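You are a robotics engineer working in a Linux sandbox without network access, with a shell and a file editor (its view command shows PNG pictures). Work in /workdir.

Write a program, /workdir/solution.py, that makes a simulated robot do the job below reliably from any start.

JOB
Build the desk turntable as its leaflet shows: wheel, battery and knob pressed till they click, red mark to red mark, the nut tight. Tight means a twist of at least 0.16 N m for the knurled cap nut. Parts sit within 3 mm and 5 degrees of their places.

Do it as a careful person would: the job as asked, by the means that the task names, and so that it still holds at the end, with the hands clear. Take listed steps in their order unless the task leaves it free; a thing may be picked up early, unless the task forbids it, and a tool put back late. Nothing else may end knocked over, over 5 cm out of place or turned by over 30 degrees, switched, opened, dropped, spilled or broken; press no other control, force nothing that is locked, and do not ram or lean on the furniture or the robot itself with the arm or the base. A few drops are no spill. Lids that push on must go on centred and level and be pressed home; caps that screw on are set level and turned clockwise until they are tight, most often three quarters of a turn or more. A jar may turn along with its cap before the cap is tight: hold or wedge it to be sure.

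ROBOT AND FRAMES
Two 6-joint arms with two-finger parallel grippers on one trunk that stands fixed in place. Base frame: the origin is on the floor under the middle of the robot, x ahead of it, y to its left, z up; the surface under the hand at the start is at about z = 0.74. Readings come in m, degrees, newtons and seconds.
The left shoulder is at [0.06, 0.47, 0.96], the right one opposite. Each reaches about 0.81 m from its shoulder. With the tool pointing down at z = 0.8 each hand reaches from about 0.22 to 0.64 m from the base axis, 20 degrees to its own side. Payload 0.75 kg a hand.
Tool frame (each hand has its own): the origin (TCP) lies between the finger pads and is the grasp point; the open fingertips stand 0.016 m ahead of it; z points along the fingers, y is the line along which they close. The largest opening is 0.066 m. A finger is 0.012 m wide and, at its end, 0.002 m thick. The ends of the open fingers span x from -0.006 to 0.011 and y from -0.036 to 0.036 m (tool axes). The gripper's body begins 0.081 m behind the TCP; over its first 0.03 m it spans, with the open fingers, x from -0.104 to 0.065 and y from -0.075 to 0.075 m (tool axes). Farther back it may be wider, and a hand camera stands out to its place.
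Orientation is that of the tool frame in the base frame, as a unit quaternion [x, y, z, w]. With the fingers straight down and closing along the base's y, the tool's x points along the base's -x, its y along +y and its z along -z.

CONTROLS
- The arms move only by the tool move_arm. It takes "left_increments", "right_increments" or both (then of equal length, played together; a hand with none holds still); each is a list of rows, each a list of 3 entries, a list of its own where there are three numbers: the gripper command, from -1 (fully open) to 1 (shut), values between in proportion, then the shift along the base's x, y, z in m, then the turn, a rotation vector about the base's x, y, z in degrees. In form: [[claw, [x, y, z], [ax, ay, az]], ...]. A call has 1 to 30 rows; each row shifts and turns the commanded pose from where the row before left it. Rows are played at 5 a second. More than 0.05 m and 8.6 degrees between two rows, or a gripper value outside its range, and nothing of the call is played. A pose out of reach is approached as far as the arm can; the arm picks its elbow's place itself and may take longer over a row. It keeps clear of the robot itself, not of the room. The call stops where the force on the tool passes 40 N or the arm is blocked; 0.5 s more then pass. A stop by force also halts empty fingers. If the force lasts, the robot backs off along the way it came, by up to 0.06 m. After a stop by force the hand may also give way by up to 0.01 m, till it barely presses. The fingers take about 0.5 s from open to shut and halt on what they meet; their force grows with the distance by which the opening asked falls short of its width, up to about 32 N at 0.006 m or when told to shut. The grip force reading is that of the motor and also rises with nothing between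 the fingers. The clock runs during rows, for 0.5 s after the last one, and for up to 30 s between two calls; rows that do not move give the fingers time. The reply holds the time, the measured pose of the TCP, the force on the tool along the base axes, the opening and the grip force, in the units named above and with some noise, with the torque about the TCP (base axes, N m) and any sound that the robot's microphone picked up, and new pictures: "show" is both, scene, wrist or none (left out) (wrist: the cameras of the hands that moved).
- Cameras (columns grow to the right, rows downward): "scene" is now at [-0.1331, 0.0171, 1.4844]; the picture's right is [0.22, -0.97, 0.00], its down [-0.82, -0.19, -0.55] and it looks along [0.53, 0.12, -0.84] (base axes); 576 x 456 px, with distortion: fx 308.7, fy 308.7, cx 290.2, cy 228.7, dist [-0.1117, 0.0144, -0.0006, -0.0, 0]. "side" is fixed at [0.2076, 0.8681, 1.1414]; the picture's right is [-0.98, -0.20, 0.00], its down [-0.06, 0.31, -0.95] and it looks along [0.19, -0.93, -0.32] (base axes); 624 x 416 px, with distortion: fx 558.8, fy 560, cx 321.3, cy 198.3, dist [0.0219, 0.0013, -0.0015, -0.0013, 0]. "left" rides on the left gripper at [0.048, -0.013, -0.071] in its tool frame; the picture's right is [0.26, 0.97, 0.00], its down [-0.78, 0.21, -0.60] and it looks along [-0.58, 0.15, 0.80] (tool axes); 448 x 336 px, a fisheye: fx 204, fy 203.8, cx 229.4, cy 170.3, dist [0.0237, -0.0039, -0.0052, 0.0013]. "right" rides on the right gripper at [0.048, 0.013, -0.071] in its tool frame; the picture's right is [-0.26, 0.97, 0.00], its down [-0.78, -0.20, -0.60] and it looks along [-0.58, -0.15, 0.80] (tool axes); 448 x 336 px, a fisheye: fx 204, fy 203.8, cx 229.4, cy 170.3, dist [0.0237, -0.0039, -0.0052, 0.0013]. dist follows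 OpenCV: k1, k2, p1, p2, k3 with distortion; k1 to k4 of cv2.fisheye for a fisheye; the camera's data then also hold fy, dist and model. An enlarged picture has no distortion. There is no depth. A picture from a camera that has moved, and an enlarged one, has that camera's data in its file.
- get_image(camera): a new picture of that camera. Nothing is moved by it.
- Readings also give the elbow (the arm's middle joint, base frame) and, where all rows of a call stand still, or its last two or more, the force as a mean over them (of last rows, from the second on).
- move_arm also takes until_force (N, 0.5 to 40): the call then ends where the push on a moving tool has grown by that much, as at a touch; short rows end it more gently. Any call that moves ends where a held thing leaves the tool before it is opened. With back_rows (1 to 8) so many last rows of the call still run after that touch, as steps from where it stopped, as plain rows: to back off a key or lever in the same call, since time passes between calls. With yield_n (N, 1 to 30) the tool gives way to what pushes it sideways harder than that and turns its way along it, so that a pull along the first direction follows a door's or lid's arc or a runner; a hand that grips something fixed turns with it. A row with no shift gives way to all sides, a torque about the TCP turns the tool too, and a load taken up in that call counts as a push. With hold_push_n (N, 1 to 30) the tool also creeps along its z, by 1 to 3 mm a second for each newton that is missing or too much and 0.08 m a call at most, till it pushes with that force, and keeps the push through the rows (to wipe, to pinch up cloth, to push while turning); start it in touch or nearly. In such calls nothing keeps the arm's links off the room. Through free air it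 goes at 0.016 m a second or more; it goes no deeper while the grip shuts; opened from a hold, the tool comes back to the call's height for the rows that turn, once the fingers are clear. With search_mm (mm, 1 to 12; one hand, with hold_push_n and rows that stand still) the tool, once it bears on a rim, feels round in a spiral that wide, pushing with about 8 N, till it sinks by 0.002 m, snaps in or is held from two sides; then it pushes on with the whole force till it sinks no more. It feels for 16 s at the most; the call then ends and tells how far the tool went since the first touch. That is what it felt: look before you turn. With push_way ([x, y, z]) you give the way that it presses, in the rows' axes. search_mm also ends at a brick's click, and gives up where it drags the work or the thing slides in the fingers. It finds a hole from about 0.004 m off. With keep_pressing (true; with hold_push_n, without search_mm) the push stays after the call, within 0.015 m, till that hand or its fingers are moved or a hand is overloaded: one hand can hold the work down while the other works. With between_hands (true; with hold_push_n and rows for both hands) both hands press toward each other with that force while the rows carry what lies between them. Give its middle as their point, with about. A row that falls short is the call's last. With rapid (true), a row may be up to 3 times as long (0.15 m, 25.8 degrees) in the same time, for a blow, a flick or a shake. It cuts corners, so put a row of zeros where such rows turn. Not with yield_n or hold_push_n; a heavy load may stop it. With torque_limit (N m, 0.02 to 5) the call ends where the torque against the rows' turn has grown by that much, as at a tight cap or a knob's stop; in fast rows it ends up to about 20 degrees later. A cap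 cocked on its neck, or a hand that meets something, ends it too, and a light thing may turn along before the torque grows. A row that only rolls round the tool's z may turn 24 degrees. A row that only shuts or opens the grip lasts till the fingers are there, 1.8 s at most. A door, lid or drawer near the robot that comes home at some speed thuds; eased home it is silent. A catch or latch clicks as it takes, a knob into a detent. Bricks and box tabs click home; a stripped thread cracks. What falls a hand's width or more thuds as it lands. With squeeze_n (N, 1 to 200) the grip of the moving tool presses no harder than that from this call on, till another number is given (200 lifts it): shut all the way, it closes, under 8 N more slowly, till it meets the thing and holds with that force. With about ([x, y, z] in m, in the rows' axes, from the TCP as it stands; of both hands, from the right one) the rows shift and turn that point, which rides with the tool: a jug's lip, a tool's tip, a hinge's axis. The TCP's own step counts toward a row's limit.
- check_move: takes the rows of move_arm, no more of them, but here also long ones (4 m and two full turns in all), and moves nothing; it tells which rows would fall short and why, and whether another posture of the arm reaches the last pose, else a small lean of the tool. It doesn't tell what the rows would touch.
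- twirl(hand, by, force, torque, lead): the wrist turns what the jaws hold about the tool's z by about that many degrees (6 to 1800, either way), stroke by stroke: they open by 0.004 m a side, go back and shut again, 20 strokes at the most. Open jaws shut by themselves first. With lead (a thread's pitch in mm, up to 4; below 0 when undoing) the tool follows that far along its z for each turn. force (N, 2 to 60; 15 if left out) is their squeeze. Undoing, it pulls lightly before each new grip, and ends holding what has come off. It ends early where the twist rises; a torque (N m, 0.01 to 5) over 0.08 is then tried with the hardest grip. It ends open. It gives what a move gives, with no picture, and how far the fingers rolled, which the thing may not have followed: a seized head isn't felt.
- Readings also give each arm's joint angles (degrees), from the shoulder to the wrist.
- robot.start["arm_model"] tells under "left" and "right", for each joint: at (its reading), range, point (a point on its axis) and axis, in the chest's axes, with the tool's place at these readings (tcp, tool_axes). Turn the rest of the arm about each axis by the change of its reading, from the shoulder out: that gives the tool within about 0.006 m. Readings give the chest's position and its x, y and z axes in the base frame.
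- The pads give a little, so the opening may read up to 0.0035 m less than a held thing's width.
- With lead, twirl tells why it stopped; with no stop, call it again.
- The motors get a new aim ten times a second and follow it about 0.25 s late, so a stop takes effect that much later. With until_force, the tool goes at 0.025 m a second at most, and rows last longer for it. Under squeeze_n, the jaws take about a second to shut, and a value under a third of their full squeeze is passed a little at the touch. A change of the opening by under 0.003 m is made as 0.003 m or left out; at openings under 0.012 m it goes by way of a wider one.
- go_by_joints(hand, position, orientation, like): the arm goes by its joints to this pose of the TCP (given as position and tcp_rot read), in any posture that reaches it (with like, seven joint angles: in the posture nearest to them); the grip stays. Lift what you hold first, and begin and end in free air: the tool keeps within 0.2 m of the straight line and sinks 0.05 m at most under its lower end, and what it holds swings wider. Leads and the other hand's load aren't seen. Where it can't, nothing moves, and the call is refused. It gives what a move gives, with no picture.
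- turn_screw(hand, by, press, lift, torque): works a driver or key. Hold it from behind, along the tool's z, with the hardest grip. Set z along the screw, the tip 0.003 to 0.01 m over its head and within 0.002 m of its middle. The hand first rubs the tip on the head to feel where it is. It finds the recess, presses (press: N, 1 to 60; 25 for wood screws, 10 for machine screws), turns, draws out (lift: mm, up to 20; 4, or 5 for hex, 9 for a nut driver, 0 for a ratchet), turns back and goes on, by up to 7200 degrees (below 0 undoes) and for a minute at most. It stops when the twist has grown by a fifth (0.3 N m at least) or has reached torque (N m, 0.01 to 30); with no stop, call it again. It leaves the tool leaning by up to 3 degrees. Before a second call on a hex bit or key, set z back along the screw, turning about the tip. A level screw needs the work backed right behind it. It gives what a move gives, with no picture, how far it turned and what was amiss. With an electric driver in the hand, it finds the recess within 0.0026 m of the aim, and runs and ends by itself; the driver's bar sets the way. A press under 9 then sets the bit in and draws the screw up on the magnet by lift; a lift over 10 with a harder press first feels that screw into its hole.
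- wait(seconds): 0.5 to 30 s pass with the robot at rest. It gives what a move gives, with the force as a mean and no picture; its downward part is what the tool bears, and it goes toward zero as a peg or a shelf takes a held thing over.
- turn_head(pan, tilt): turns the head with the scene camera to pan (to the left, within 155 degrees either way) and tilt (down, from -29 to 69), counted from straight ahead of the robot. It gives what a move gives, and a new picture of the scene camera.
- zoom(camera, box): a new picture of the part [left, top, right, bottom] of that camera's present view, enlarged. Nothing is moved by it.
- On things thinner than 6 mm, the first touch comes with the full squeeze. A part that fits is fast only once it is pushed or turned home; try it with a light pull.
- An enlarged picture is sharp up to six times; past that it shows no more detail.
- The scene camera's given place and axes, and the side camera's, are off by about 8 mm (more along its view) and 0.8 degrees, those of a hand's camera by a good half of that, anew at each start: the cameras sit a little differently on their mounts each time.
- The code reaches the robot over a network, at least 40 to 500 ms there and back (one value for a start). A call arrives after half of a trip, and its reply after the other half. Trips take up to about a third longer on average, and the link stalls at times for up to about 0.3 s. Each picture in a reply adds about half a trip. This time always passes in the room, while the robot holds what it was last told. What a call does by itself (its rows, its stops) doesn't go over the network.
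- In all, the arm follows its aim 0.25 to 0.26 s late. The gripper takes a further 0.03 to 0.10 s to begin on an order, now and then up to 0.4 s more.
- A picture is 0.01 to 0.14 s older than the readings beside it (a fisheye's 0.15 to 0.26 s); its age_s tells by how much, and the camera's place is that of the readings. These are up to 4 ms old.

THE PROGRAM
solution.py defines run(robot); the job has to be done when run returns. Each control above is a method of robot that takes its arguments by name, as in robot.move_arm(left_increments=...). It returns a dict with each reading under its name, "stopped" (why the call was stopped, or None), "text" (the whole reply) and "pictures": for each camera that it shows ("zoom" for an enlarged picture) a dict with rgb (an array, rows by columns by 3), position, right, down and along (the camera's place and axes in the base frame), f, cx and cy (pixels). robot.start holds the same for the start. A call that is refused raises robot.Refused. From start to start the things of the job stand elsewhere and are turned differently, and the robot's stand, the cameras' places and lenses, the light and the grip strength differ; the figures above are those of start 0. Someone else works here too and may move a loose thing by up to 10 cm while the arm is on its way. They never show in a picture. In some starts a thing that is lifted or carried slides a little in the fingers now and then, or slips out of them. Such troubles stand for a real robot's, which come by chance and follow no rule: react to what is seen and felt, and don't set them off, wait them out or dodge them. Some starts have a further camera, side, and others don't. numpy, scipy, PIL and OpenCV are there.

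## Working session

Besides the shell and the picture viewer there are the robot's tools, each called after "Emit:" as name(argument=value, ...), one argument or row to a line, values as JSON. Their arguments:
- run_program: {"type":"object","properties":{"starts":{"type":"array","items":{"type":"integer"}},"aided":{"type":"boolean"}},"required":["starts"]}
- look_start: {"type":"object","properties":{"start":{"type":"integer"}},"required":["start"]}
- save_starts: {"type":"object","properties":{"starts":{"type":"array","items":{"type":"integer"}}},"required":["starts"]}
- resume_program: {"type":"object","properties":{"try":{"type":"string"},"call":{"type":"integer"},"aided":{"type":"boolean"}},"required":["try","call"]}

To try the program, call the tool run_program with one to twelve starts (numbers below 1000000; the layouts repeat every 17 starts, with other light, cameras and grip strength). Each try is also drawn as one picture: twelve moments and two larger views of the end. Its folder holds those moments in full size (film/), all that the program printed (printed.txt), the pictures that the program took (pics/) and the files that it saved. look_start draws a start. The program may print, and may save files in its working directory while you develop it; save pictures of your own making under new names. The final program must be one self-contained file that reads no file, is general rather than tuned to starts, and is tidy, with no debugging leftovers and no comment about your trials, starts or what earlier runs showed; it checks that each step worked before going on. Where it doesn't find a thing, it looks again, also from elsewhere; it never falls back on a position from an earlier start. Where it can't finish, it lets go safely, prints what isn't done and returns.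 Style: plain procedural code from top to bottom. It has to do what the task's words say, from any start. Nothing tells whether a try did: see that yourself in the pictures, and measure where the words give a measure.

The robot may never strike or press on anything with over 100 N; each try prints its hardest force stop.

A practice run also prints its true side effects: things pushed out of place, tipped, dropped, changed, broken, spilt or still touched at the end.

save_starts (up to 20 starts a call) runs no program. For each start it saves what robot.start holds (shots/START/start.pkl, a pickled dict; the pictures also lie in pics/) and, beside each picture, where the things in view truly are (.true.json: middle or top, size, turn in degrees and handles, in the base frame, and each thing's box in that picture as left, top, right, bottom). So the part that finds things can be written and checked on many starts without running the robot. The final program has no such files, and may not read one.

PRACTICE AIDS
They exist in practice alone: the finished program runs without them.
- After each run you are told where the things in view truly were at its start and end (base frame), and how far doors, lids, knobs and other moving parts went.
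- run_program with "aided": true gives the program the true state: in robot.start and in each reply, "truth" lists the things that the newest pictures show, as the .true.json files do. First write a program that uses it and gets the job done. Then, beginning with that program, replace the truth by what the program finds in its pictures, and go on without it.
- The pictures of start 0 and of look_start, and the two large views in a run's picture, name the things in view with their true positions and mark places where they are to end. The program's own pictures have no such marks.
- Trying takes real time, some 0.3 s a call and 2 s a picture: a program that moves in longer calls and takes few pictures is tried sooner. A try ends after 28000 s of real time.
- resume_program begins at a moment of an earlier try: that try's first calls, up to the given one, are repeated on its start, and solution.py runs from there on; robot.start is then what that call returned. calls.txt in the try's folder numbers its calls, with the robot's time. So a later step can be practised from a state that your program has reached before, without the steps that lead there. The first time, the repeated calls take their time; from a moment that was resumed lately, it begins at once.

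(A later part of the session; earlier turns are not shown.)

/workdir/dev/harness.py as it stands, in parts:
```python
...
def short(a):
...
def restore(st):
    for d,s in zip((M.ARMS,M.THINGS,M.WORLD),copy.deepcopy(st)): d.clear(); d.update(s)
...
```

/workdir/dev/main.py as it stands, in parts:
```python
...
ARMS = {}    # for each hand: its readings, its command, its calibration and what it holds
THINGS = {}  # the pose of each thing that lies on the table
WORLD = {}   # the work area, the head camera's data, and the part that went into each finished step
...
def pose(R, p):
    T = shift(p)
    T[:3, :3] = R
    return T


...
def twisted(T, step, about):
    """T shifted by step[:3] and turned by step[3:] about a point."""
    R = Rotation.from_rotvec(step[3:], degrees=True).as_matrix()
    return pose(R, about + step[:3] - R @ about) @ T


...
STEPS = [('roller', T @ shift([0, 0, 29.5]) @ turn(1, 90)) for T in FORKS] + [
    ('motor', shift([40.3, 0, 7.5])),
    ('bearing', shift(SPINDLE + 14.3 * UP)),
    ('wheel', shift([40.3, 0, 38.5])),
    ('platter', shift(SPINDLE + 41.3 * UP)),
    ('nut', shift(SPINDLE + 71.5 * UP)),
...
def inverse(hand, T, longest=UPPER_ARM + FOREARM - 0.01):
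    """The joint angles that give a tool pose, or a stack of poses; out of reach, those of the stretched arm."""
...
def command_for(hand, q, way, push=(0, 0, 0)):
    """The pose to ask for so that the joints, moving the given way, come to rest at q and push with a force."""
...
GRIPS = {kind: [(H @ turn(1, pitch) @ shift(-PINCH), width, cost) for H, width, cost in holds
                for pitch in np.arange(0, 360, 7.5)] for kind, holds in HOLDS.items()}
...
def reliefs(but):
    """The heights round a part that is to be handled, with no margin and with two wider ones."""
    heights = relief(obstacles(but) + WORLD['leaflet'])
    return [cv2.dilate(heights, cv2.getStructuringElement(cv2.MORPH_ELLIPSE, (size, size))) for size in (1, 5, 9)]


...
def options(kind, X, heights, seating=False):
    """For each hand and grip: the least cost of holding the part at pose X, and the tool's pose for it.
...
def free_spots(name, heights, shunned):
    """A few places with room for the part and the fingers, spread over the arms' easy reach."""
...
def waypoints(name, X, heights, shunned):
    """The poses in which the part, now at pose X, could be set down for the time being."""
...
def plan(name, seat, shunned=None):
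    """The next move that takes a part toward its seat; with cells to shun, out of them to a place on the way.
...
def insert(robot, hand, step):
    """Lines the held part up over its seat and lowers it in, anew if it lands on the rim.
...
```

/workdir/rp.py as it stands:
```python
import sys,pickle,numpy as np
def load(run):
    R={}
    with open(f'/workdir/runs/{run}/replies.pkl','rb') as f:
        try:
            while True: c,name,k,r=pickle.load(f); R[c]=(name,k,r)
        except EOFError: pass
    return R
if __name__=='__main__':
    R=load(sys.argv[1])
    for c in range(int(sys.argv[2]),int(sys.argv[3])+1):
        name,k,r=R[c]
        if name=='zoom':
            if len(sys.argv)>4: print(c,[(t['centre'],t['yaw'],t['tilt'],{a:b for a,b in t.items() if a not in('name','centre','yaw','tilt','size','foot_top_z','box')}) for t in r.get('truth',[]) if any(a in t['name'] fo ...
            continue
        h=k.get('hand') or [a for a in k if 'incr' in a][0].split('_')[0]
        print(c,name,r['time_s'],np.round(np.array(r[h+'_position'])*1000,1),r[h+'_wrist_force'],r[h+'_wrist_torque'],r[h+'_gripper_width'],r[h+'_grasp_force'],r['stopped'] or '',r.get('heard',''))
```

```bash
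cd /workdir && for s in 34 49; do n=$(grep -E "\] +tighten" runs/019_start$s/log.txt | head -1 | sed -E 's/^\[ *([0-9]+).*/\1/'); echo == $s $n; W=140 ./lg 019_start$s $n $((n+220)) 'roll |twist_nut ->|grip_nut ->|tighten|<<' | sed 's/ -> \.//' | head -44 | paste -s -d'|' | cut -c1-2300; done
```

```text
== 34 443
443 tighten <-45.0,0.0,71.5 t0.0 y0>|444 roll 139.21 12 q-159.4 T0.0 w26.9 z77.4|446 roll -319.96 23 q159.7 T0.02 w40.9 z74.5|452 roll 320.49 12 q-159.7 T0.04 w26.7 z78.0|454 roll -320.21 23 q159.8 T-0.04 w40.7 z79.0|461 roll 319.55 12 q-159.5 T0.07 w26.7 z77.2|463 roll -319.67 23 q159.9 T0.01 w40.7 z78.2|469 roll 319.54 12 q-159.7 T-0.02 w27.0 z75.5|471 roll -320.17 23 q159.9 T-0.05 w41.0 z75.8|476 roll 319.37 12 q-159.4 T0.05 w26.6 z74.2|478 roll -320.15 23 q160.2 T-0.02 w40.6 z75.0|483 roll 319.84 12 q-159.4 T0.02 w26.7 z73.7|485 roll -319.65 23 q159.9 T0.0 w40.7 z74.1|490 roll 319.50 12 q-159.3 T0.06 w27.0 z72.3|492 roll -319.94 23 q160.2 T-0.02 w41.0 z73.3|497 << move_arm stopped in row 11 (left hand): the torque grew by the amount asked; |497 roll 319.53 12 q52.6 T-0.24 w26.7 z72.0|499 roll -106.55 23 q161.5 T-0.01 w40.6 z75.6|509 roll 6 4 q158.4 T0.28 w27.0 z72.1|510 roll 6 4 q152.0 T0.18 w27.0 z72.0|511 roll 6 4 q145.2 T0.08 w26.7 z71.4|512 roll 6 4 q139.7 T0.26 w26.6 z71.4|513 twist_nut -> 0.17 |515 roll -19.53 23 q160.0 T-0.05 w40.6 z71.5|522 roll 6 4 q157.6 T0.27 w27.0 z71.8|523 roll 6 4 q151.0 T0.12 w27.0 z71.7|524 roll 6 4 q144.5 T0.04 w26.7 z71.5|525 roll 6 4 q139.4 T0.2 w26.6 z71.4|526 twist_nut -> 0.12 |528 roll -19.93 23 q160.3 T0.05 w40.6 z71.6|534 roll 6 4 q157.0 T0.2 w27.0 z72.0|535 roll 6 4 q150.8 T0.16 w26.9 z71.9|536 roll 6 4 q143.9 T0.01 w26.7 z71.6|537 roll 6 4 q139.1 T0.26 w26.6 z71.4|538 twist_nut -> 0.14 |540 roll -20.48 23 q160.1 T-0.03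 w40.6 z71.4|546 roll 6 4 q157.6 T0.26 w27.0 z72.0|547 roll 6 4 q151.5 T0.18 w27.0 z71.9|548 roll 6 4 q144.6 T0.02 w26.7 z71.8|549 roll 6 4 q139.4 T0.23 w26.6 z71.8|550 twist_nut -> 0.12 |552 roll -19.58 23 q159.5 T-0.07 w40.6 z72.0|559 roll 6 4 q156.6 T0.24 w27.0 z71.9|560 roll 6 4 q150.2 T0.2 w26.9 z71.8
== 49 382
382 tighten <-45.0,0.0,71.5 t0.0 y0>|383 roll 70.35 12 q159.9 T0.02 w26.7 z78.6|385 roll -320.10 23 q-159.4 T-0.01 w40.6 z73.8|391 roll 318.66 12 q160.0 T0.01 w27.0 z78.4|393 roll -319.89 23 q-159.6 T-0.02 w41.2 z84.6|398 roll 319.17 12 q159.6 T0.01 w26.7 z77.3|400 roll -319.76 23 q-159.5 T-0.01 w40.9 z76.5|405 roll 319.22 12 q159.9 T0.06 w27.0 z76.5|407 roll -319.85 23 q-159.6 T-0.02 w40.9 z80.0|412 roll 319.43 12 q159.5 T0.08 w27.0 z75.4|414 roll -319.69 23 q-159.4 T0.0 w40.9 z76.1|419 roll 319.15 12 q159.3 T0.01 w26.7 z73.6|421 roll -319.56 23 q-159.5 T-0.04 w40.6 z76.5|426 roll 319.59 12 q159.6 T0.02 w27.0 z72.6|428 roll -319.77 23 q-159.4 T-0.04 w41.2 z72.8|433 << move_arm stopped in row 15 (right hand): the torque grew by the amount asked; |433 roll 319.16 12 q1.6 T-0.19 w26.7 z72.2|435 roll -160.93 23 q-160.5 T-0.01 w40.9 z79.4|442 grip_nut -> False |444 roll 0.31 23 q-159.6 T0.0 w41.5 z73.8|451 grip_nut -> False |453 roll -0.18 23 q-159.7 T0.0 w40.9 z70.0|460 grip_nut -> False |460 tighten |463 <<  row 1 (row 1: the arm is stretched; short by 0.004 m and 0.0 degrees)
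```

```bash
cd /workdir && W=140 ./lg 019_start49 433 452 | head -30; python3 rp.py 019_start34 484 580 nut 'turntable base' | grep '\[(' | sed -E 's/, \{\}//g; s/0\.//g' | cut -c1-100;  ./mo 4 0.75 runs/019_start49/ov/0429_find_held.jpg $(ls runs/019_start49/ov/04[345]*find_held* | head -3)
```

```text
433 << move_arm stopped in row 15 (right hand): the torque grew by the amount asked; 
433 roll 319.16 12 -> . q1.6 T-0.19 w26.7 z72.2
433 grip_nut <-45.0,0.0,71.5 t0.0 y0>
434 set_jaws 41.00 3 w40.9
435 roll -160.93 23 -> . q-160.5 T-0.01 w40.9 z79.4
436 find_held [[0.73]] [-3. 1. 28.5] z[ -2.2 -0.2 -57.3] w40.9
437 glide err[ 2.5 3.4 14.5 -1.2 1.3 0.5] F[ 7.7 15.3 -1.5]
438 glide err[ 1.8 4. 14.9 -0. 0.4 0.7] F[ 5. 9.2 -2.5]
439 glide err[ 2.2 4.7 17.3 0.1 0.1 0.2] F[ 4.7 10.9 -1.7]
440 glide err[ 2.2 5.3 20.4 0.3 0.1 0.2] F[ 7.7 13.8 -1. ]
441 glide err[ 2.3 5.6 20.7 0.4 -0. 0.2] F[ 6.6 14.1 -0.6]
441 settle err[ 2.3 5.6 20.7 0.4 -0. 0.2] F[ 6.6 14.1 -0.6]
442 set_jaws 0 4 w0.0
442 grip_nut -> False 
442 grip_nut <-45.0,0.0,71.5 t0.0 y0>
443 set_jaws 41.00 3 w41.5
444 roll 0.31 23 -> . q-159.6 T0.0 w41.5 z73.8
445 find_held [[0.74]] [-4.5 1.6 43.8] z[ 1. -0.2 -57.3] w41.5
446 glide err[ 2. 4.3 21.2 0.3 -0.2 0.1] F[-0.3 1. 1.6]
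447 glide err[ 2.3 4.8 20.7 0.3 -0.2 0.1] F[1. 2.5 2.4]
448 glide err[ 2. 4.7 20.9 0.3 -0.1 -0.4] F[4.9 9.8 0.2]
449 glide err[ 1.9 4.7 21.1 0.3 -0.1 -0. ] F[2.6 9.5 1. ]
450 glide err[ 1.8 4.5 19. 0.3 -0.2 0.1] F[2.4 6.9 1.2]
450 settle err[ 1.8 4.5 19. 0.3 -0.2 0.1] F[2.4 6.9 1.2]
451 set_jaws 0 4 w0.0
451 grip_nut -> False 
451 grip_nut <-45.0,0.0,71.5 t0.0 y0>
452 set_jaws 41.00 3 w40.9
486 [([375, 068, 781], -50, 0), ([346, 103, 822], 51.0, 0)]
493 [([375, 072, 781], -52.0, 0), ([348, 107, 821], 93.0, 0)]
500 [([372, 075, 781], -52.0, 0), ([344, 111, 82], -12.0, 0)]
516 [([372, 075, 781], -52.0, 0), ([344, 111, 82], -15.0, 0)]
529 [([372, 075, 781], -52.0, 0), ([344, 111, 82], -15.0, 0)]
541 [([372, 075, 781], -52.0, 0), ([344, 111, 82], -15.0, 0)]
553 [([371, 075, 781], -52.0, 0), ([344, 111, 82], -15.0, 0)]
566 [([371, 075, 781], -52.0, 0), ([344, 111, 82], -15.0, 0)]
579 [([371, 075, 781], -52.0, 0), ([343, 111, 82], -15.0, 0)]
```

View /workdir/v/a.png

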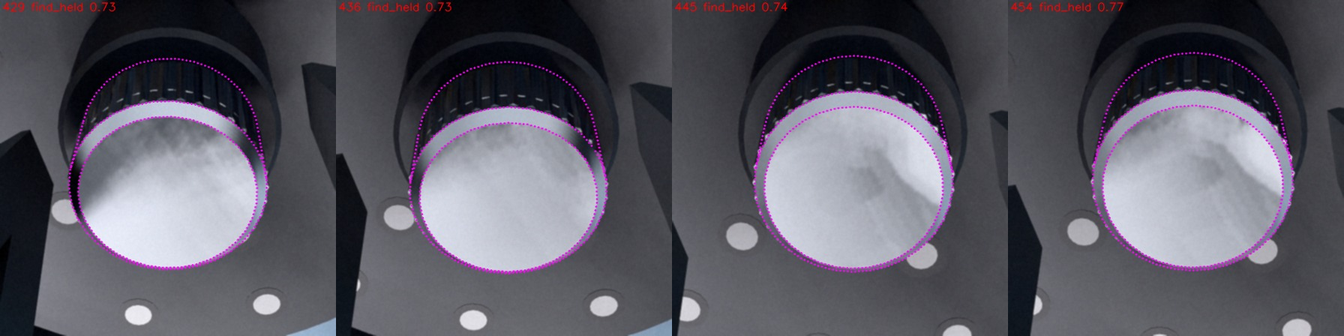

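```bash
cd /workdir && python3 - <<'E'
import rp
R=rp.load('019_start49')
for c in (432,433,434,435,437):
    n,k,r=R[c]; print(c,r['right_position'],r['right_joint angles'],[l for l in r['text'].split('\n') if not l.startswith(('left','right','time','chest','head','truth'))], [a for a in r if not a.startswith(('left','right'))] if c==433 else '')
import glob
for run in sorted(glob.glob('runs/019*')):
    R=rp.load(run[5:])
    for c,(n,k,r) in R.items():
        if r.get('stopped') and 'torque' in r['stopped']:
            h='left' if 'left_increments' in k else 'right'
            print(run[-2:],c,[R[c+d][2][h+'_position'] for d in (-1,0,1,2)], r['stopped'][60:200] if run[-2:]=='34' else '')
E
```

```text
432 [0.3118, 0.0412, 0.8286] [64.4, 53.9, 0.0, 47.8, -1.7, 78.8, -159.2] [] 
433 [0.3106, 0.0403, 0.8289] [64.4, 53.9, 0.0, 47.6, -1.6, 79.4, 1.5] ['stopped in row 15 (right hand): the torque grew by the amount asked; the commanded pose is now the measured one'] ['stopped', 'text', 'time_s', 'chest position', 'chest axes', 'head pan, tilt', 'stopped in row 15 (right hand)', 'truth', 'pictures']
434 [0.3105, 0.0403, 0.829] [64.4, 53.9, 0.0, 47.6, -1.5, 79.4, 0.9] [] 
435 [0.3115, 0.0414, 0.8361] [64.1, 56.7, 0.0, 40.9, -0.7, 85.6, -160.5] [] 
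437 [0.3105, 0.0401, 0.8431] [64.2, 54.7, 0.0, 43.4, -1.0, 84.2, -161.0] [] 
34 497 [[0.3449, 0.1051, 0.8318], [0.3458, 0.1051, 0.8314], [0.3454, 0.1056, 0.8315], [0.3461, 0.1069, 0.8351]]  asked; the commanded pose is now the measured one
35 468 [[0.4159, 0.0865, 0.8339], [0.4159, 0.0868, 0.8338], [0.4158, 0.0868, 0.8337], [0.4162, 0.0861, 0.8388]] 
37 451 [[0.3277, 0.1123, 0.8327], [0.3285, 0.1124, 0.8325], [0.3283, 0.1126, 0.8326], [0.3288, 0.1138, 0.8364]] 
38 443 [[0.3495, 0.0783, 0.8369], [0.3495, 0.0786, 0.8367], [0.3497, 0.0783, 0.8367], [0.3505, 0.0786, 0.8405]] 
40 412 [[0.3374, 0.0615, 0.8343], [0.3385, 0.0612, 0.8342], [0.3381, 0.0614, 0.8344], [0.3394, 0.0613, 0.8382]] 
43 412 [[0.3437, -0.0549, 0.8323], [0.3426, -0.0546, 0.8326], [0.3415, -0.0539, 0.8323], [0.3414, -0.0529, 0.8375]] 
46 444 [[0.3667, 0.0684, 0.8329], [0.3678, 0.0692, 0.833], [0.3666, 0.0685, 0.8329], [0.3687, 0.0688, 0.8376]] 
47 499 [[0.3557, 0.0387, 0.8348], [0.3558, 0.0391, 0.8345], [0.3562, 0.0384, 0.8344], [0.3561, 0.0397, 0.8359]] 
49 433 [[0.3118, 0.0412, 0.8286], [0.3106, 0.0403, 0.8289], [0.3105, 0.0403, 0.829], [0.3115, 0.0414, 0.8361]] 
```

```bash
cd /workdir && cat > t21.py <<'E'
import sys,glob; sys.path.insert(0,'/workdir/dev')
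import main as M, numpy as np, rp
from scipy.spatial.transform import Rotation as Ro
np.set_printoptions(precision=1,suppress=True,linewidth=200)
def rd(r,h): return M.pose(Ro.from_quat(r[h+'_tcp_rot']).as_matrix(),1000*np.array(r[h+'_position']))
for h in M.SIDE: M.ARMS[h]=dict(trim=np.zeros(6))
for run in sorted(glob.glob('runs/019*')):
    R=rp.load(run[5:]); C={}; 
    for c,(n,k,r) in R.items():
        if n=='go_by_joints': C[k['hand']]=M.pose(Ro.from_quat(k['orientation']).as_matrix(),1000*np.array(k['position'])); 
        if n!='move_arm': continue
        h='left' if 'left_increments' in k else 'right'
        before=C[h]
        for _,d,w in k[h+'_increments']: C[h]=M.twisted(C[h],np.r_[1000*np.array(d),w],C[h][:3,3])
        if r['stopped'] and 'torque' in r['stopped']:
            T=rd(r,h); C2=T; res=[]
            for c2 in range(c+1,c+40):
                n2,k2,r2=R[c2]
                if n2=='go_by_joints': break
                if n2!='move_arm': continue
                for _,d,w in k2[h+'_increments']: C2=M.twisted(C2,np.r_[1000*np.array(d),w],C2[:3,3])
                if r2[h+'_gripper_width']>0.035: res.append((M.command_for(h,M.inverse(h,rd(r2,h)),0)-C2)[:3,3])
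            print(run[-2:],'true-believed',np.mean(res,0),len(res),'model',(M.command_for(h,M.inverse(h,T),0)-T)[:3,3],'old cmd',(before-T)[:3,3])
            C[h]=T
E
python3 t21.py
```

```text
34 true-believed [ 2.7 -3.7 12.4] 14 model [ 1.9 -3.9 11.2] old cmd [ 2.8 -3.6 13.7]
35 true-believed [ 1.9 -3.3 10.2] 17 model [ 2.4 -3.8 14.3] old cmd [ 3.6 -4.  15.2]
37 true-believed [ 2.3 -4.  10.3] 10 model [ 1.8 -3.9 10.5] old cmd [ 2.6 -3.4 12.7]
38 true-believed [ 2.  -4.5 10.5] 10 model [ 1.9 -3.8 12.3] old cmd [ 3.8 -4.6 15.3]
40 true-believed [ 1.5 -4.2 11.1] 9 model [ 1.8 -4.  12.8] old cmd [ 2.6 -4.  16.2]
43 true-believed [ 0.9  4.5 10.4] 10 model [ 1.7  4.2 13.2] old cmd [ 4.5  3.1 15.4]
46 true-believed [-0.  -4.6 10.1] 10 model [ 1.9 -4.1 13.4] old cmd [ 3.1 -4.6 15.7]
47 true-believed [ 1.5 -4.  12. ] 10 model [ 1.7 -4.2 14.1] old cmd [ 2.3 -4.6 15.9]
49 true-believed [ 1.   3.6 11.4] 24 model [ 1.1  4.7 16.9] old cmd [ 2.9  5.7 19.7]
```

```bash
cd /workdir && for s in 34 35 37 38 40 43 46 47; do echo -n "$s: "; grep -E "= roll (left|right) 6 4|= twist_nut|torque grew" -A0 runs/019_start$s/log.txt | grep -oE "T-?[0-9.]+ w[0-9.]+|twist_nut|torque grew" | sed 's/twist_nut/|/; s/torque grew/STOP/; s/ w/@/' | head -28 | paste -s -d' '; done; n=$(grep -E "\] +tighten" runs/019_start48/log.txt | head -1 | sed -E 's/^\[ *([0-9]+).*/\1/');  W=150 ./lg 019_start48 $((n-22)) $((n+30)) | grep -v "set_jaws" | head -50
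```

```text
34: STOP STOP T0.28@27.0 T0.18@27.0 T0.08@26.7 T0.26@26.6 | T0.27@27.0 T0.12@27.0 T0.04@26.7 T0.2@26.6 | T0.2@27.0 T0.16@26.9 T0.01@26.7 T0.26@26.6 | T0.26@27.0 T0.18@27.0 T0.02@26.7 T0.23@26.6 | T0.24@27.0 T0.2@26.9 T0.06@26.7 T0.18@26.6 | T0.26@27.0
35: STOP STOP T0.23@26.9 T0.24@26.9 T0.25@26.9 T0.15@26.7 | T0.23@26.5 T0.28@26.3 T0.29@26.3 |
37: STOP STOP T0.33@26.7 T0.27@26.7 |
38: STOP STOP T0.32@26.9 T0.3@27.1 |
40: STOP STOP T0.24@26.7 T0.3@26.7 |
43: STOP STOP T0.16@26.7 T0.16@26.7 T0.24@26.7 T0.29@26.7 |
46: STOP STOP T0.22@27.1 T0.17@26.8 T0.2@26.6 T0.32@26.6 |
47: STOP STOP T0.35@26.8 T0.33@26.8 |
278 glide err[ 0.3 1.3 2.2 0.1 -0.1 -0. ] F[ 0.1 -0.1 -4.2]
279 find_base <-45.0,0.0,41.3 t0.0 y0> -> . [[0.78]] <392.1,5.7,738.4 t0.5 y74>
279 check_seat 6 -> (<379.6,-36.9,779.6 t0.4 y74> True) [[0.86]] [ 0.2 0.2 -0.4 0. 0.1 -0. ]
279 mount 
279 advance 
280 glide err[ 1.7 1.7 -0.1 -0. -0. -0. ] F[-0.8 -0.4 -4.4]
283 survey missing []
283 plan nut -> {hand=right width=28 pick=<350.0,-248.2,760.9 t1.2 y-169> put=<379.4,-34.3,831.2 t0.5 y-91> place=None cost=0.10} 
283 advance nut 7
283 pick nut <379.4,-36.9,810.2 t0.5 y74> None
283 plan nut None -> {hand=right width=28 pick=<350.0,-248.2,760.9 t1.2 y-169> put=<379.4,-34.3,831.2 t0.5 y-91> place=None cost=0.10} 
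284 travel err[-0.3 -1. -0.3 0.2 -0. -0.4] F[0.7 0.6 2. ]
285 inspect nut -> 0.78 [[0.99, 0.77]] <348.2,-249.1,740.6 t2.3 y-2>
286 glide err[ 0.3 2. -0.5 0.2 -0.2 -0.2] F[-5.9 -3.5 2.2]
287 glide err[-2.2 -1.3 -1.7 -0.2 0.3 0.1] F[ 4.6 4.1 -3.6]
288 glide err[-0.9 -0.9 -1. -0.2 0.1 0.3] F[-1.8 0.1 -2. ]
288 settle err[-0.9 -0.9 -1. -0.2 0.1 0.3] F[-1.8 0.1 -2. ]
289 glide err[ 1.4 1.1 0.9 0.3 -0.3 -0.2] F[-0.6 -0.7 1.9]
289 settle err[ 1.4 1.1 0.9 0.3 -0.3 -0.2] F[-0.6 -0.7 1.9]
290 pick -> {hand=right width=28 pick=<351.5,-248.8,760.7 t2.3 y-169> put=<379.4,-34.3,831.2 t0.5 y-91> place=None cost=0.10 pose=<348.2,-249.1,739.8 
291 glide err[ 1.1 0.1 0.3 0.1 -0.1 -0.1] F[ 2.7 2.5 -4.6]
293 travel err[-0.2 1. 0.3 0. -0.1 -0.4] F[0.4 1.3 1.9]
293 mount 7
293 insert 7
294 find_held [[0.88]] [ 3.6 -0.2 22.3] z[ 2.1 1.2 -57.2] w26.6
295 find_base <-45.0,0.0,71.5 t0.0 y0> -> . [[0.88]] <391.5,6.4,738.5 t0.1 y74>
296 glide err[ 0.9 1.7 0.4 0.1 -0. -0.1] F[-5.5 -8.2 -0.1]
297 glide err[ 1.1 0.7 0.6 -0.1 -0.1 0.1] F[ 7.3 9.8 -1. ]
298 glide err[-0.8 -1.1 -2.7 -0.3 0.2 0.1] F[ 8.3 11.1 -1. ]
299 glide err[-0.2 -0.4 0.5 -0. -0. 0.1] F[ 4. 5.3 -2.8]
299 settle err[-0.2 -0.4 0.5 -0. -0. 0.1] F[ 4. 5.3 -2.8]
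300 glide err[-1. -2.1 1.6 0.1 -0.1 -0. ] F[ 0.9 -0.5 9.7]
300 insert -> <379.3,-32.6,832.1 t2.3 y-92> 
300 tighten <-45.0,0.0,71.5 t0.0 y0>
301 roll 195.90 12 -> . q159.7 T0.01 w26.6 z80.5
301 grip_nut <-45.0,0.0,71.5 t0.0 y0>
303 roll -319.66 23 -> . q-159.4 T-0.02 w40.6 z75.4
304 find_held [[0.54]] [12.1 4.1 20. ] z[ -1.8 1.2 -57.3] w40.6
305 glide err[-2.5 0.1 1. 0.1 -0.1 -0. ] F[ 8. 10. -1.1]
306 glide err[ 0.3 0.9 2.1 0.4 -0.3 -0. ] F[-6.9 -9.8 0.3]
307 glide err[ 0.3 0.8 2. 0.3 -0.2 -0. ] F[-5. -5.6 0.1]
308 glide err[-0.6 -0.6 -1.2 -0.3 0.2 -0. ] F[-6.4 -7.3 1.2]
308 settle err[-0.6 -0.6 -1.2 -0.3 0.2 -0. ] F[-6.4 -7.3 1.2]
309 grip_nut -> False 
309 grip_nut <-45.0,0.0,71.5 t0.0 y0>
311 roll 0.42 23 -> . q-160.1 T0.0 w40.6 z77.5
312 find_held [[0.52]] [ 3.9 0.6 18.5] z[ 0.1 0.2 -57.3] w40.6
313 glide err[ 0.5 0.7 1.2 0.1 -0. 0.1] F[-2.4 -2.4 -3. ]
313 settle err[ 0.5 0.7 1.2 0.1 -0. 0.1] F[-2.4 -2.4 -3. ]
314 grip_nut -> False 
```

```bash
cd /workdir && python3 rp.py 019_start48 294 316 nut 'turntable base' | sed -E 's/, \{\}//g' | cut -c1-130; W=150 ./lg 019_start48 314 380 'survey|tighten|grip_nut ->|look_around|inspect' | head -12; ls runs/019_start48/ov | grep -E "^03[0-4]" | paste -s;  ./mo 4 0.75 runs/019_start48/ov/0294_find_held.jpg runs/019_start48/ov/0295_find_base.jpg runs/019_start48/ov/0304_find_held.jpg runs/019_start48/ov/0312_find_held.jpg; cp v/a.png v/b.png; ./mo 1 1 $(ls runs/019_start48/ov/03[23]*survey* | head -1)
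```

```text
294 [([0.399, 0.003, 0.781], 73.0, 0), ([0.386, -0.041, 0.843], -107.0, 2)]
295 [([0.399, 0.003, 0.781], 73.0, 0), ([0.386, -0.041, 0.843], -107.0, 2)]
296 move_arm 530.4 [387.1 -35.3 845.1] [-5.5, -8.2, -0.1] [0.1, -0.16, 0.01] 0.0266 33.2  
297 move_arm 532.0 [387.3 -36.3 845.3] [7.3, 9.8, -1.0] [-0.09, 0.13, 0.02] 0.0266 32.8  
298 move_arm 533.6 [385.4 -38.  842. ] [8.3, 11.1, -1.0] [-0.17, 0.07, -0.01] 0.0266 33.5  
299 move_arm 535.2 [386.  -37.3 845.2] [4.0, 5.3, -2.8] [-0.06, 0.09, -0.03] 0.0266 33.6  
300 move_arm 537.2 [385.2 -39.  841.3] [0.9, -0.5, 9.7] [-0.15, 0.16, -0.01] 0.0266 33.2  
301 move_arm 542.2 [385.5 -37.1 841.5] [-4.8, -6.2, 4.2] [0.09, -0.06, 0.01] 0.0266 32.9  
302 move_arm 544.6 [385.4 -37.3 839.4] [0.0, -0.4, -0.6] [-0.04, -0.02, 0.02] 0.0406 0.0  
303 move_arm 548.8 [384.2 -39.2 836.5] [-6.3, -7.0, -1.0] [0.16, -0.08, -0.02] 0.0406 0.0  
304 [([0.399, 0.003, 0.781], 73.0, 0), ([0.384, 0.021, 0.798], -65.0, 180)]
305 move_arm 551.0 [392.4 -37.9 837.1] [8.0, 10.0, -1.1] [-0.16, 0.02, -0.01] 0.0406 0.0  
306 move_arm 552.6 [395.2 -37.2 838.2] [-6.9, -9.8, 0.3] [0.14, -0.13, 0.0] 0.0406 0.1  
307 move_arm 554.2 [395.2 -37.3 838.1] [-5.0, -5.6, 0.1] [0.09, 0.03, -0.02] 0.0406 0.0  
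308 move_arm 555.9 [394.3 -38.7 834.9] [-6.4, -7.3, 1.2] [0.16, -0.09, -0.01] 0.0406 0.0  
309 move_arm 557.7 [394.2 -38.9 834.8] [-7.1, -8.4, 0.1] [0.21, -0.1, -0.02] 0.0 21.8  
310 move_arm 559.7 [394.7 -38.6 834.8] [2.0, 2.8, 1.2] [-0.15, 0.05, 0.0] 0.0406 0.1  
311 move_arm 561.1 [394.6 -38.9 835. ] [-5.8, -5.4, 0.5] [0.03, 0.01, 0.0] 0.0406 0.1  
312 [([0.399, 0.003, 0.781], 73.0, 0), ([0.384, 0.021, 0.798], -65.0, 180)]
313 move_arm 563.4 [397.4 -37.7 837.7] [-2.4, -2.4, -3.0] [-0.01, -0.08, 0.0] 0.0406 0.2  
314 move_arm 565.2 [398.3 -36.7 838.5] [4.8, 6.0, -2.1] [-0.12, 0.1, -0.02] 0.0 21.6  
315 move_arm 566.8 [398.6 -37.3 838.9] [2.2, 3.5, -1.2] [-0.18, 0.04, -0.01] 0.0409 0.2  
316 move_arm 568.2 [399.5 -37.6 839.1] [-1.7, -1.8, -2.1] [0.14, -0.16, 0.04] 0.0409 0.1  
314 grip_nut -> False 
320 grip_nut -> False 
320 tighten 
329 survey missing ['nut']
335 survey missing ['nut']
335 look_around 
0304_find_held.jpg	0312_find_held.jpg	0317_find_held.jpg	0325_survey.jpg	0331_survey.jpg
```

View /workdir/v/b.png

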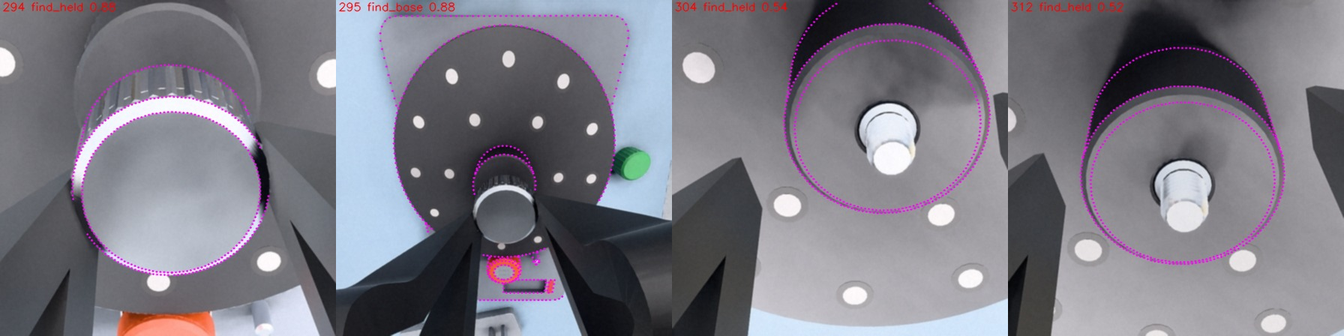

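View /workdir/v/a.png

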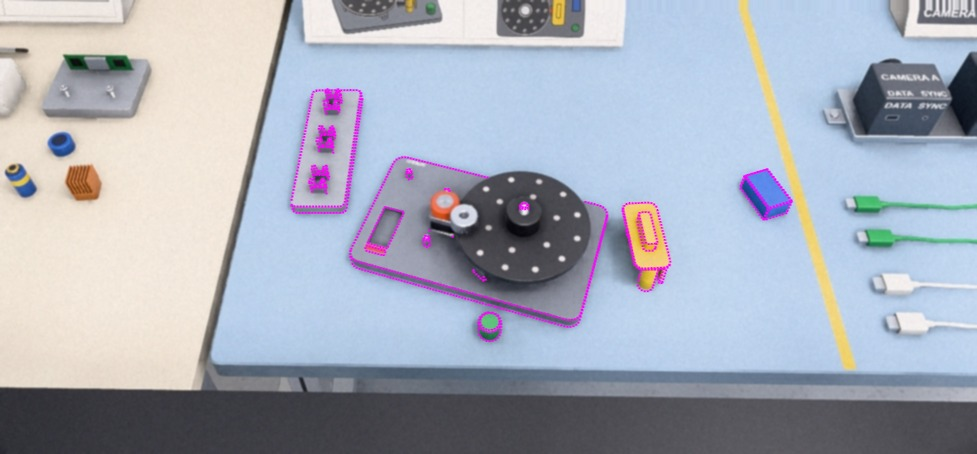

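```bash
cd /workdir && for r in runs/017* runs/019*; do grep -q "\] *tighten" $r/log.txt || continue; echo -n "${r:5} "; grep -B12 -A12 -m1 -E "\] +tighten" $r/log.txt | grep -E "find_held|= glide|= roll" | awk '/find_held/&&!h{h=1; match($0,/\]\] \[[^]]*\]/); printf "held%s ", substr($0,RSTART+2,RLENGTH-2)} /glide/&&!r{match($0,/err\[[^]]*\]/); g=substr($0,RSTART,RLENGTH-1)} /roll/&&!r{r=1; printf "%s] %s %s", g, $(NF-7)$(NF-6), $NF}' | tr -s ' '; echo; done; W=170 ./lg 019_start40 484 490 'plan|make_room|inspect|choose'; ./mo 1 1 runs/019_start40/ov/0482_survey.jpg 2>/dev/null || ls runs/019_start40/ov | grep "048._survey"
```

```text
017_start10 held [ 4.2 0. 24.5] err[-0. -1.4 0.6 -0.1 -0.1 -0.1] 189.8112 z78.1
017_start11 held [ 0.9 0.1 19.8] err[-0.9 0.8 0.4 0.3 0.2 0. ] 172.8712 z78.2
017_start16 held [ 3. -0.1 21.1] err[ 0.3 -0.8 0.8 0.2 -0.2 -0.1] 149.3712 z78.5
017_start2 held [ 2.8 -0.1 19.8] err[-0.7 -0.8 -0.1 0.2 -0. -0. ] 158.6512 z77.5
017_start3 err[-0.1 0.2 -0. -0.1 0. -0.2] 157.1012 z77.9
017_start5 held [ 3.4 -0.1 20.4] err[-1.4 -1.2 0.4 -0. 0. 0.2] 158.5712 z77.9
017_start7 held [ 2.8 0. 21.3] err[-0.1 0.5 0.4 0. 0. 0. ] 155.8212 z77.8
017_start8 held [ 2.9 -0.1 21.7] err[ 0. -1.7 0.4 -0.2 0.1 -0.1] 155.3512 z77.5
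019_start34 held [ 2.2 0.1 19.9] err[-0.2 -0.1 0.5 -0.3 -0.1 -0.3] 139.2112 z77.4
019_start35 held [ 2.5 0. 20.9] err[-0.3 1.3 0.6 0.1 0. -0.1] 124.8312 z77.7
019_start37 held [ 2.9 -0.1 19.5] err[ 0.4 -0.5 0.1 -0.1 0.1 -0. ] 153.8912 z77.4
019_start38 held [ 2.5 -0. 20.5] err[ 0.5 -0.3 0.9 -0.1 -0.2 0.1] 169.9112 z78.7
019_start40 held [ 1.6 0.1 21.5] err[-0.4 -0. 0.8 -0. 0.2 -0.1] 162.5812 z78.5
019_start43 held [ 3.3 -0.1 21.3] err[-0.7 -0.1 0.2 0. 0. -0. ] 144.5012 z77.8
019_start46 held [ 2.4 0.1 21.5] err[ 0.4 0.4 0.1 -0. -0.2 0.1] 174.6812 z76.9
019_start47 held [ 1.7 0.2 22.7] err[-0.5 -0.3 0.2 -0. 0.1 0.1] 193.7812 z77.2
019_start48 held [ 3.6 -0.2 22.3] err[-1. -2.1 1.6 0.1 -0.1 -0. ] 195.9012 z80.5
019_start49 held [ 1.2 -0.2 21. ] err[-0.1 -0.9 0.6 -0. 0. 0.1] 70.3512 z78.6
484 plan battery 
484 make_room battery <100.0,25.0,6.0 t0.0 y0>
486 inspect battery -> 1.97 [[0.82]] <378.3,-307.9,751.2 t89.9 y-36>
486 plan battery 
486 make_room 
490 plan battery 
490 make_room battery <100.0,25.0,6.0 t0.0 y0>
0483_survey.jpg
0489_survey.jpg
```

```bash
cd /workdir && ls runs/019_start40/cp | sed -n '/04[89]/p' | paste -s; python3 - <<'E'
import sys,pickle; sys.path.insert(0,'/workdir/dev')
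import harness as H, main as M, numpy as np, cv2
H.restore(pickle.load(open('runs/019_start40/cp/0486.pkl','rb')))
print({k:H.short(v) for k,v in M.THINGS.items()})
h=M.reliefs('battery'); c,t=M.options('battery',M.THINGS['battery'],h); print(np.isfinite(c).sum(), c.min())
sp=M.free_spots('battery',h,np.zeros(h[0].shape,bool)); print(sp)
im=np.dstack([M.WORLD['bare']*120,(h[0]>740)*255,M.WORLD['area']*120]).astype('u1')[::-1,::-1]
cv2.imwrite('v/b.png',cv2.resize(im,None,fx=1.5,fy=1.5))
E
./mo 1 0.8 runs/019_start40/ov/0483_survey.jpg v/b.png
```

```text
0480.pkl	0486.pkl	0492.pkl	0498.pkl
{'holder': '<558.7,203.0,742.0 t1.5 y92>', 'battery': '<378.3,-307.9,751.2 t89.9 y-36>', 'base': '<357.2,19.9,739.6 t0.2 y-63>'}
34 0.0037699516832693262
[array([ 306., -174.,  740.]), array([308., 208., 740.]), array([ 310., -200.,  740.]), array([408., 212., 740.]), array([ 430., -200.,  740.]), array([524.,  28., 740.])]
```

View /workdir/v/a.png

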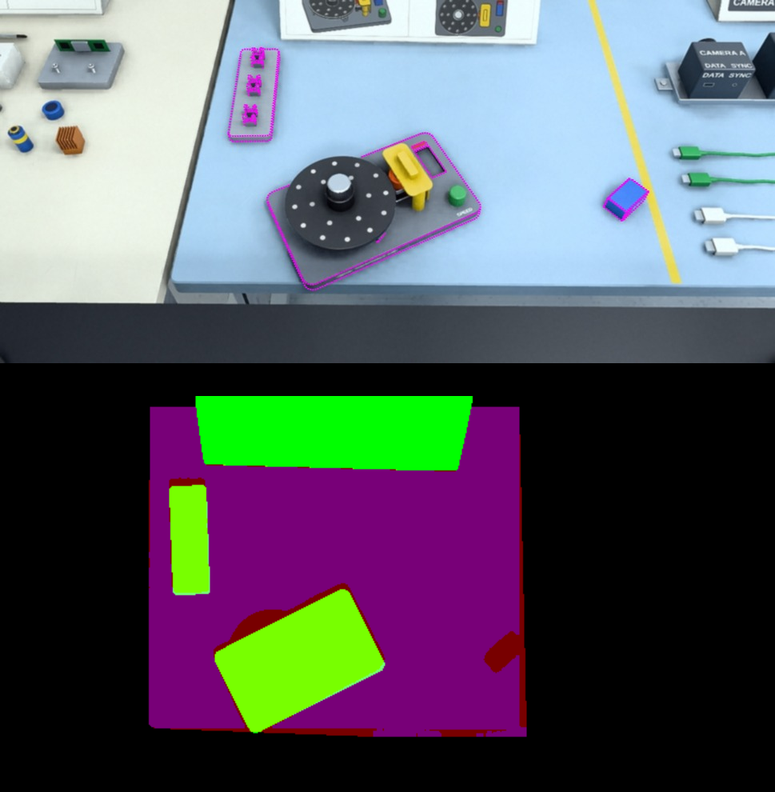

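```bash
cd /workdir && python3 - <<'E'
import sys,pickle; sys.path.insert(0,'/workdir/dev')
import harness as H, main as M, numpy as np, cv2
H.restore(pickle.load(open('runs/019_start40/cp/0486.pkl','rb')))
seat=M.THINGS['base']@M.STEPS[10][1]
print(H.short(M.plan('battery',seat)))
h=M.reliefs('battery'); pick,t=M.options('battery',M.THINGS['battery'],h); put,_=M.options('battery',seat,h,True)
n=len(M.GRIPS['battery']); f=lambda c:[(int(i//n),int(i%n//48),float(i%48*7.5),round(float(c[i]),1)) for i in np.nonzero(np.isfinite(c))[0]]
print(f(pick)); print(f(put))
print(M.THINGS['battery'])
E
W=170 ./lg 019_start40 480 492 | head -20
```

```text
None
[(1, 0, 262.5, 0.4), (1, 0, 270.0, 0.0), (1, 0, 277.5, 0.0), (1, 0, 285.0, 0.1), (1, 0, 292.5, 0.3), (1, 0, 300.0, 0.6), (1, 0, 307.5, 0.9), (1, 2, 97.5, 1.3), (1, 4, 217.5, 2.7), (1, 4, 225.0, 2.2), (1, 4, 232.5, 1.7), (1, 4, 240.0, 1.3), (1, 4, 247.5, 1.0), (1, 4, 255.0, 0.6), (1, 4, 262.5, 0.4), (1, 4, 270.0, 0.2), (1, 4, 277.5, 0.2), (1, 4, 285.0, 0.2), (1, 4, 292.5, 0.4), (1, 4, 300.0, 0.7), (1, 4, 307.5, 1.1), (1, 5, 217.5, 2.8), (1, 5, 225.0, 2.2), (1, 5, 232.5, 1.7), (1, 5, 240.0, 1.2), (1, 5, 247.5, 0.7), (1, 5, 255.0, 0.4), (1, 5, 262.5, 0.2), (1, 5, 270.0, 0.0), (1, 5, 277.5, 0.1), (1, 5, 285.0, 0.2), (1, 5, 292.5, 0.4), (1, 5, 300.0, 0.6), (1, 5, 307.5, 1.0)]
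[(0, 0, 165.0, 4.8), (1, 0, 165.0, 3.6), (1, 0, 172.5, 0.6), (1, 0, 180.0, 0.4), (1, 0, 187.5, 0.3), (1, 0, 195.0, 0.8), (1, 0, 202.5, 0.9), (1, 0, 210.0, 3.2), (1, 0, 217.5, 3.5), (1, 0, 225.0, 4.0), (1, 2, 135.0, 4.2), (1, 2, 142.5, 3.7), (1, 2, 150.0, 3.3), (1, 2, 157.5, 3.0), (1, 2, 165.0, 0.7), (1, 2, 172.5, 0.1), (1, 2, 180.0, 0.2), (1, 2, 187.5, 0.9), (1, 2, 195.0, 3.4)]
[[   0.    -0.7   -0.8  378.3]
 [  -0.     0.8   -0.7 -307.9]
 [   1.     0.     0.   751.2]
 [   0.     0.     0.     1. ]]
480 glide err[-0. 1.9 -1. 0.1 0.2 0.2] F[ 0.1 -0.5 -3.8]
480 click_home 9 1
480 click_home 
480 mount 
480 advance 
481 glide err[-0.4 0.4 -1.2 0.3 0.2 0. ] F[-0.2 0.2 -3.3]
484 survey missing []
484 plan battery 
484 make_room battery <100.0,25.0,6.0 t0.0 y0>
485 travel err[-1.4 -1.1 -0.5 -0.3 -0.2 -0.1] F[ 0.4 -0.4 3.6]
486 inspect battery -> 1.97 [[0.82]] <378.3,-307.9,751.2 t89.9 y-36>
486 plan battery 
486 make_room 
487 glide err[-0.4 -0.6 -2.2 0.2 -0. -0.1] F[ 1. -0.1 -3.5]
490 survey missing []
490 plan battery 
490 make_room battery <100.0,25.0,6.0 t0.0 y0>
491 travel err[-0.6 -1.1 0.3 -0.2 0.1 -0.1] F[0.5 0.3 4. ]
492 inspect battery -> 2.05 [[0.82]] <378.2,-308.2,751.1 t89.8 y-24>
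492 plan battery 
```

```bash
cd /workdir && python3 - <<'E'
import sys,pickle; sys.path.insert(0,'/workdir/dev')
import harness as H, main as M, numpy as np, cv2
H.restore(pickle.load(open('runs/019_start40/cp/0486.pkl','rb')))
h=M.reliefs('battery')
P=M.waypoints('battery',M.THINGS['battery'],h,np.zeros(h[0].shape,bool)); print(len(P))
C=np.array([M.options('battery',X,h)[0] for X in P]); print(np.isnan(C).sum(),np.isfinite(C).sum())
i,j=np.argwhere(np.isnan(C))[0]; print(H.short(P[i]),j, M.GRIPS['battery'][j%288][0])
T=P[i]@M.GRIPS['battery'][j%288][0]; print(M.inverse(list(M.SIDE)[j//288],T), T[2,2])
E
```

```text
144
0 4942Traceback (most recent call last):
  File "<stdin>", line 7, in <module>
IndexError: index 0 is out of bounds for axis 0 with size 0
```

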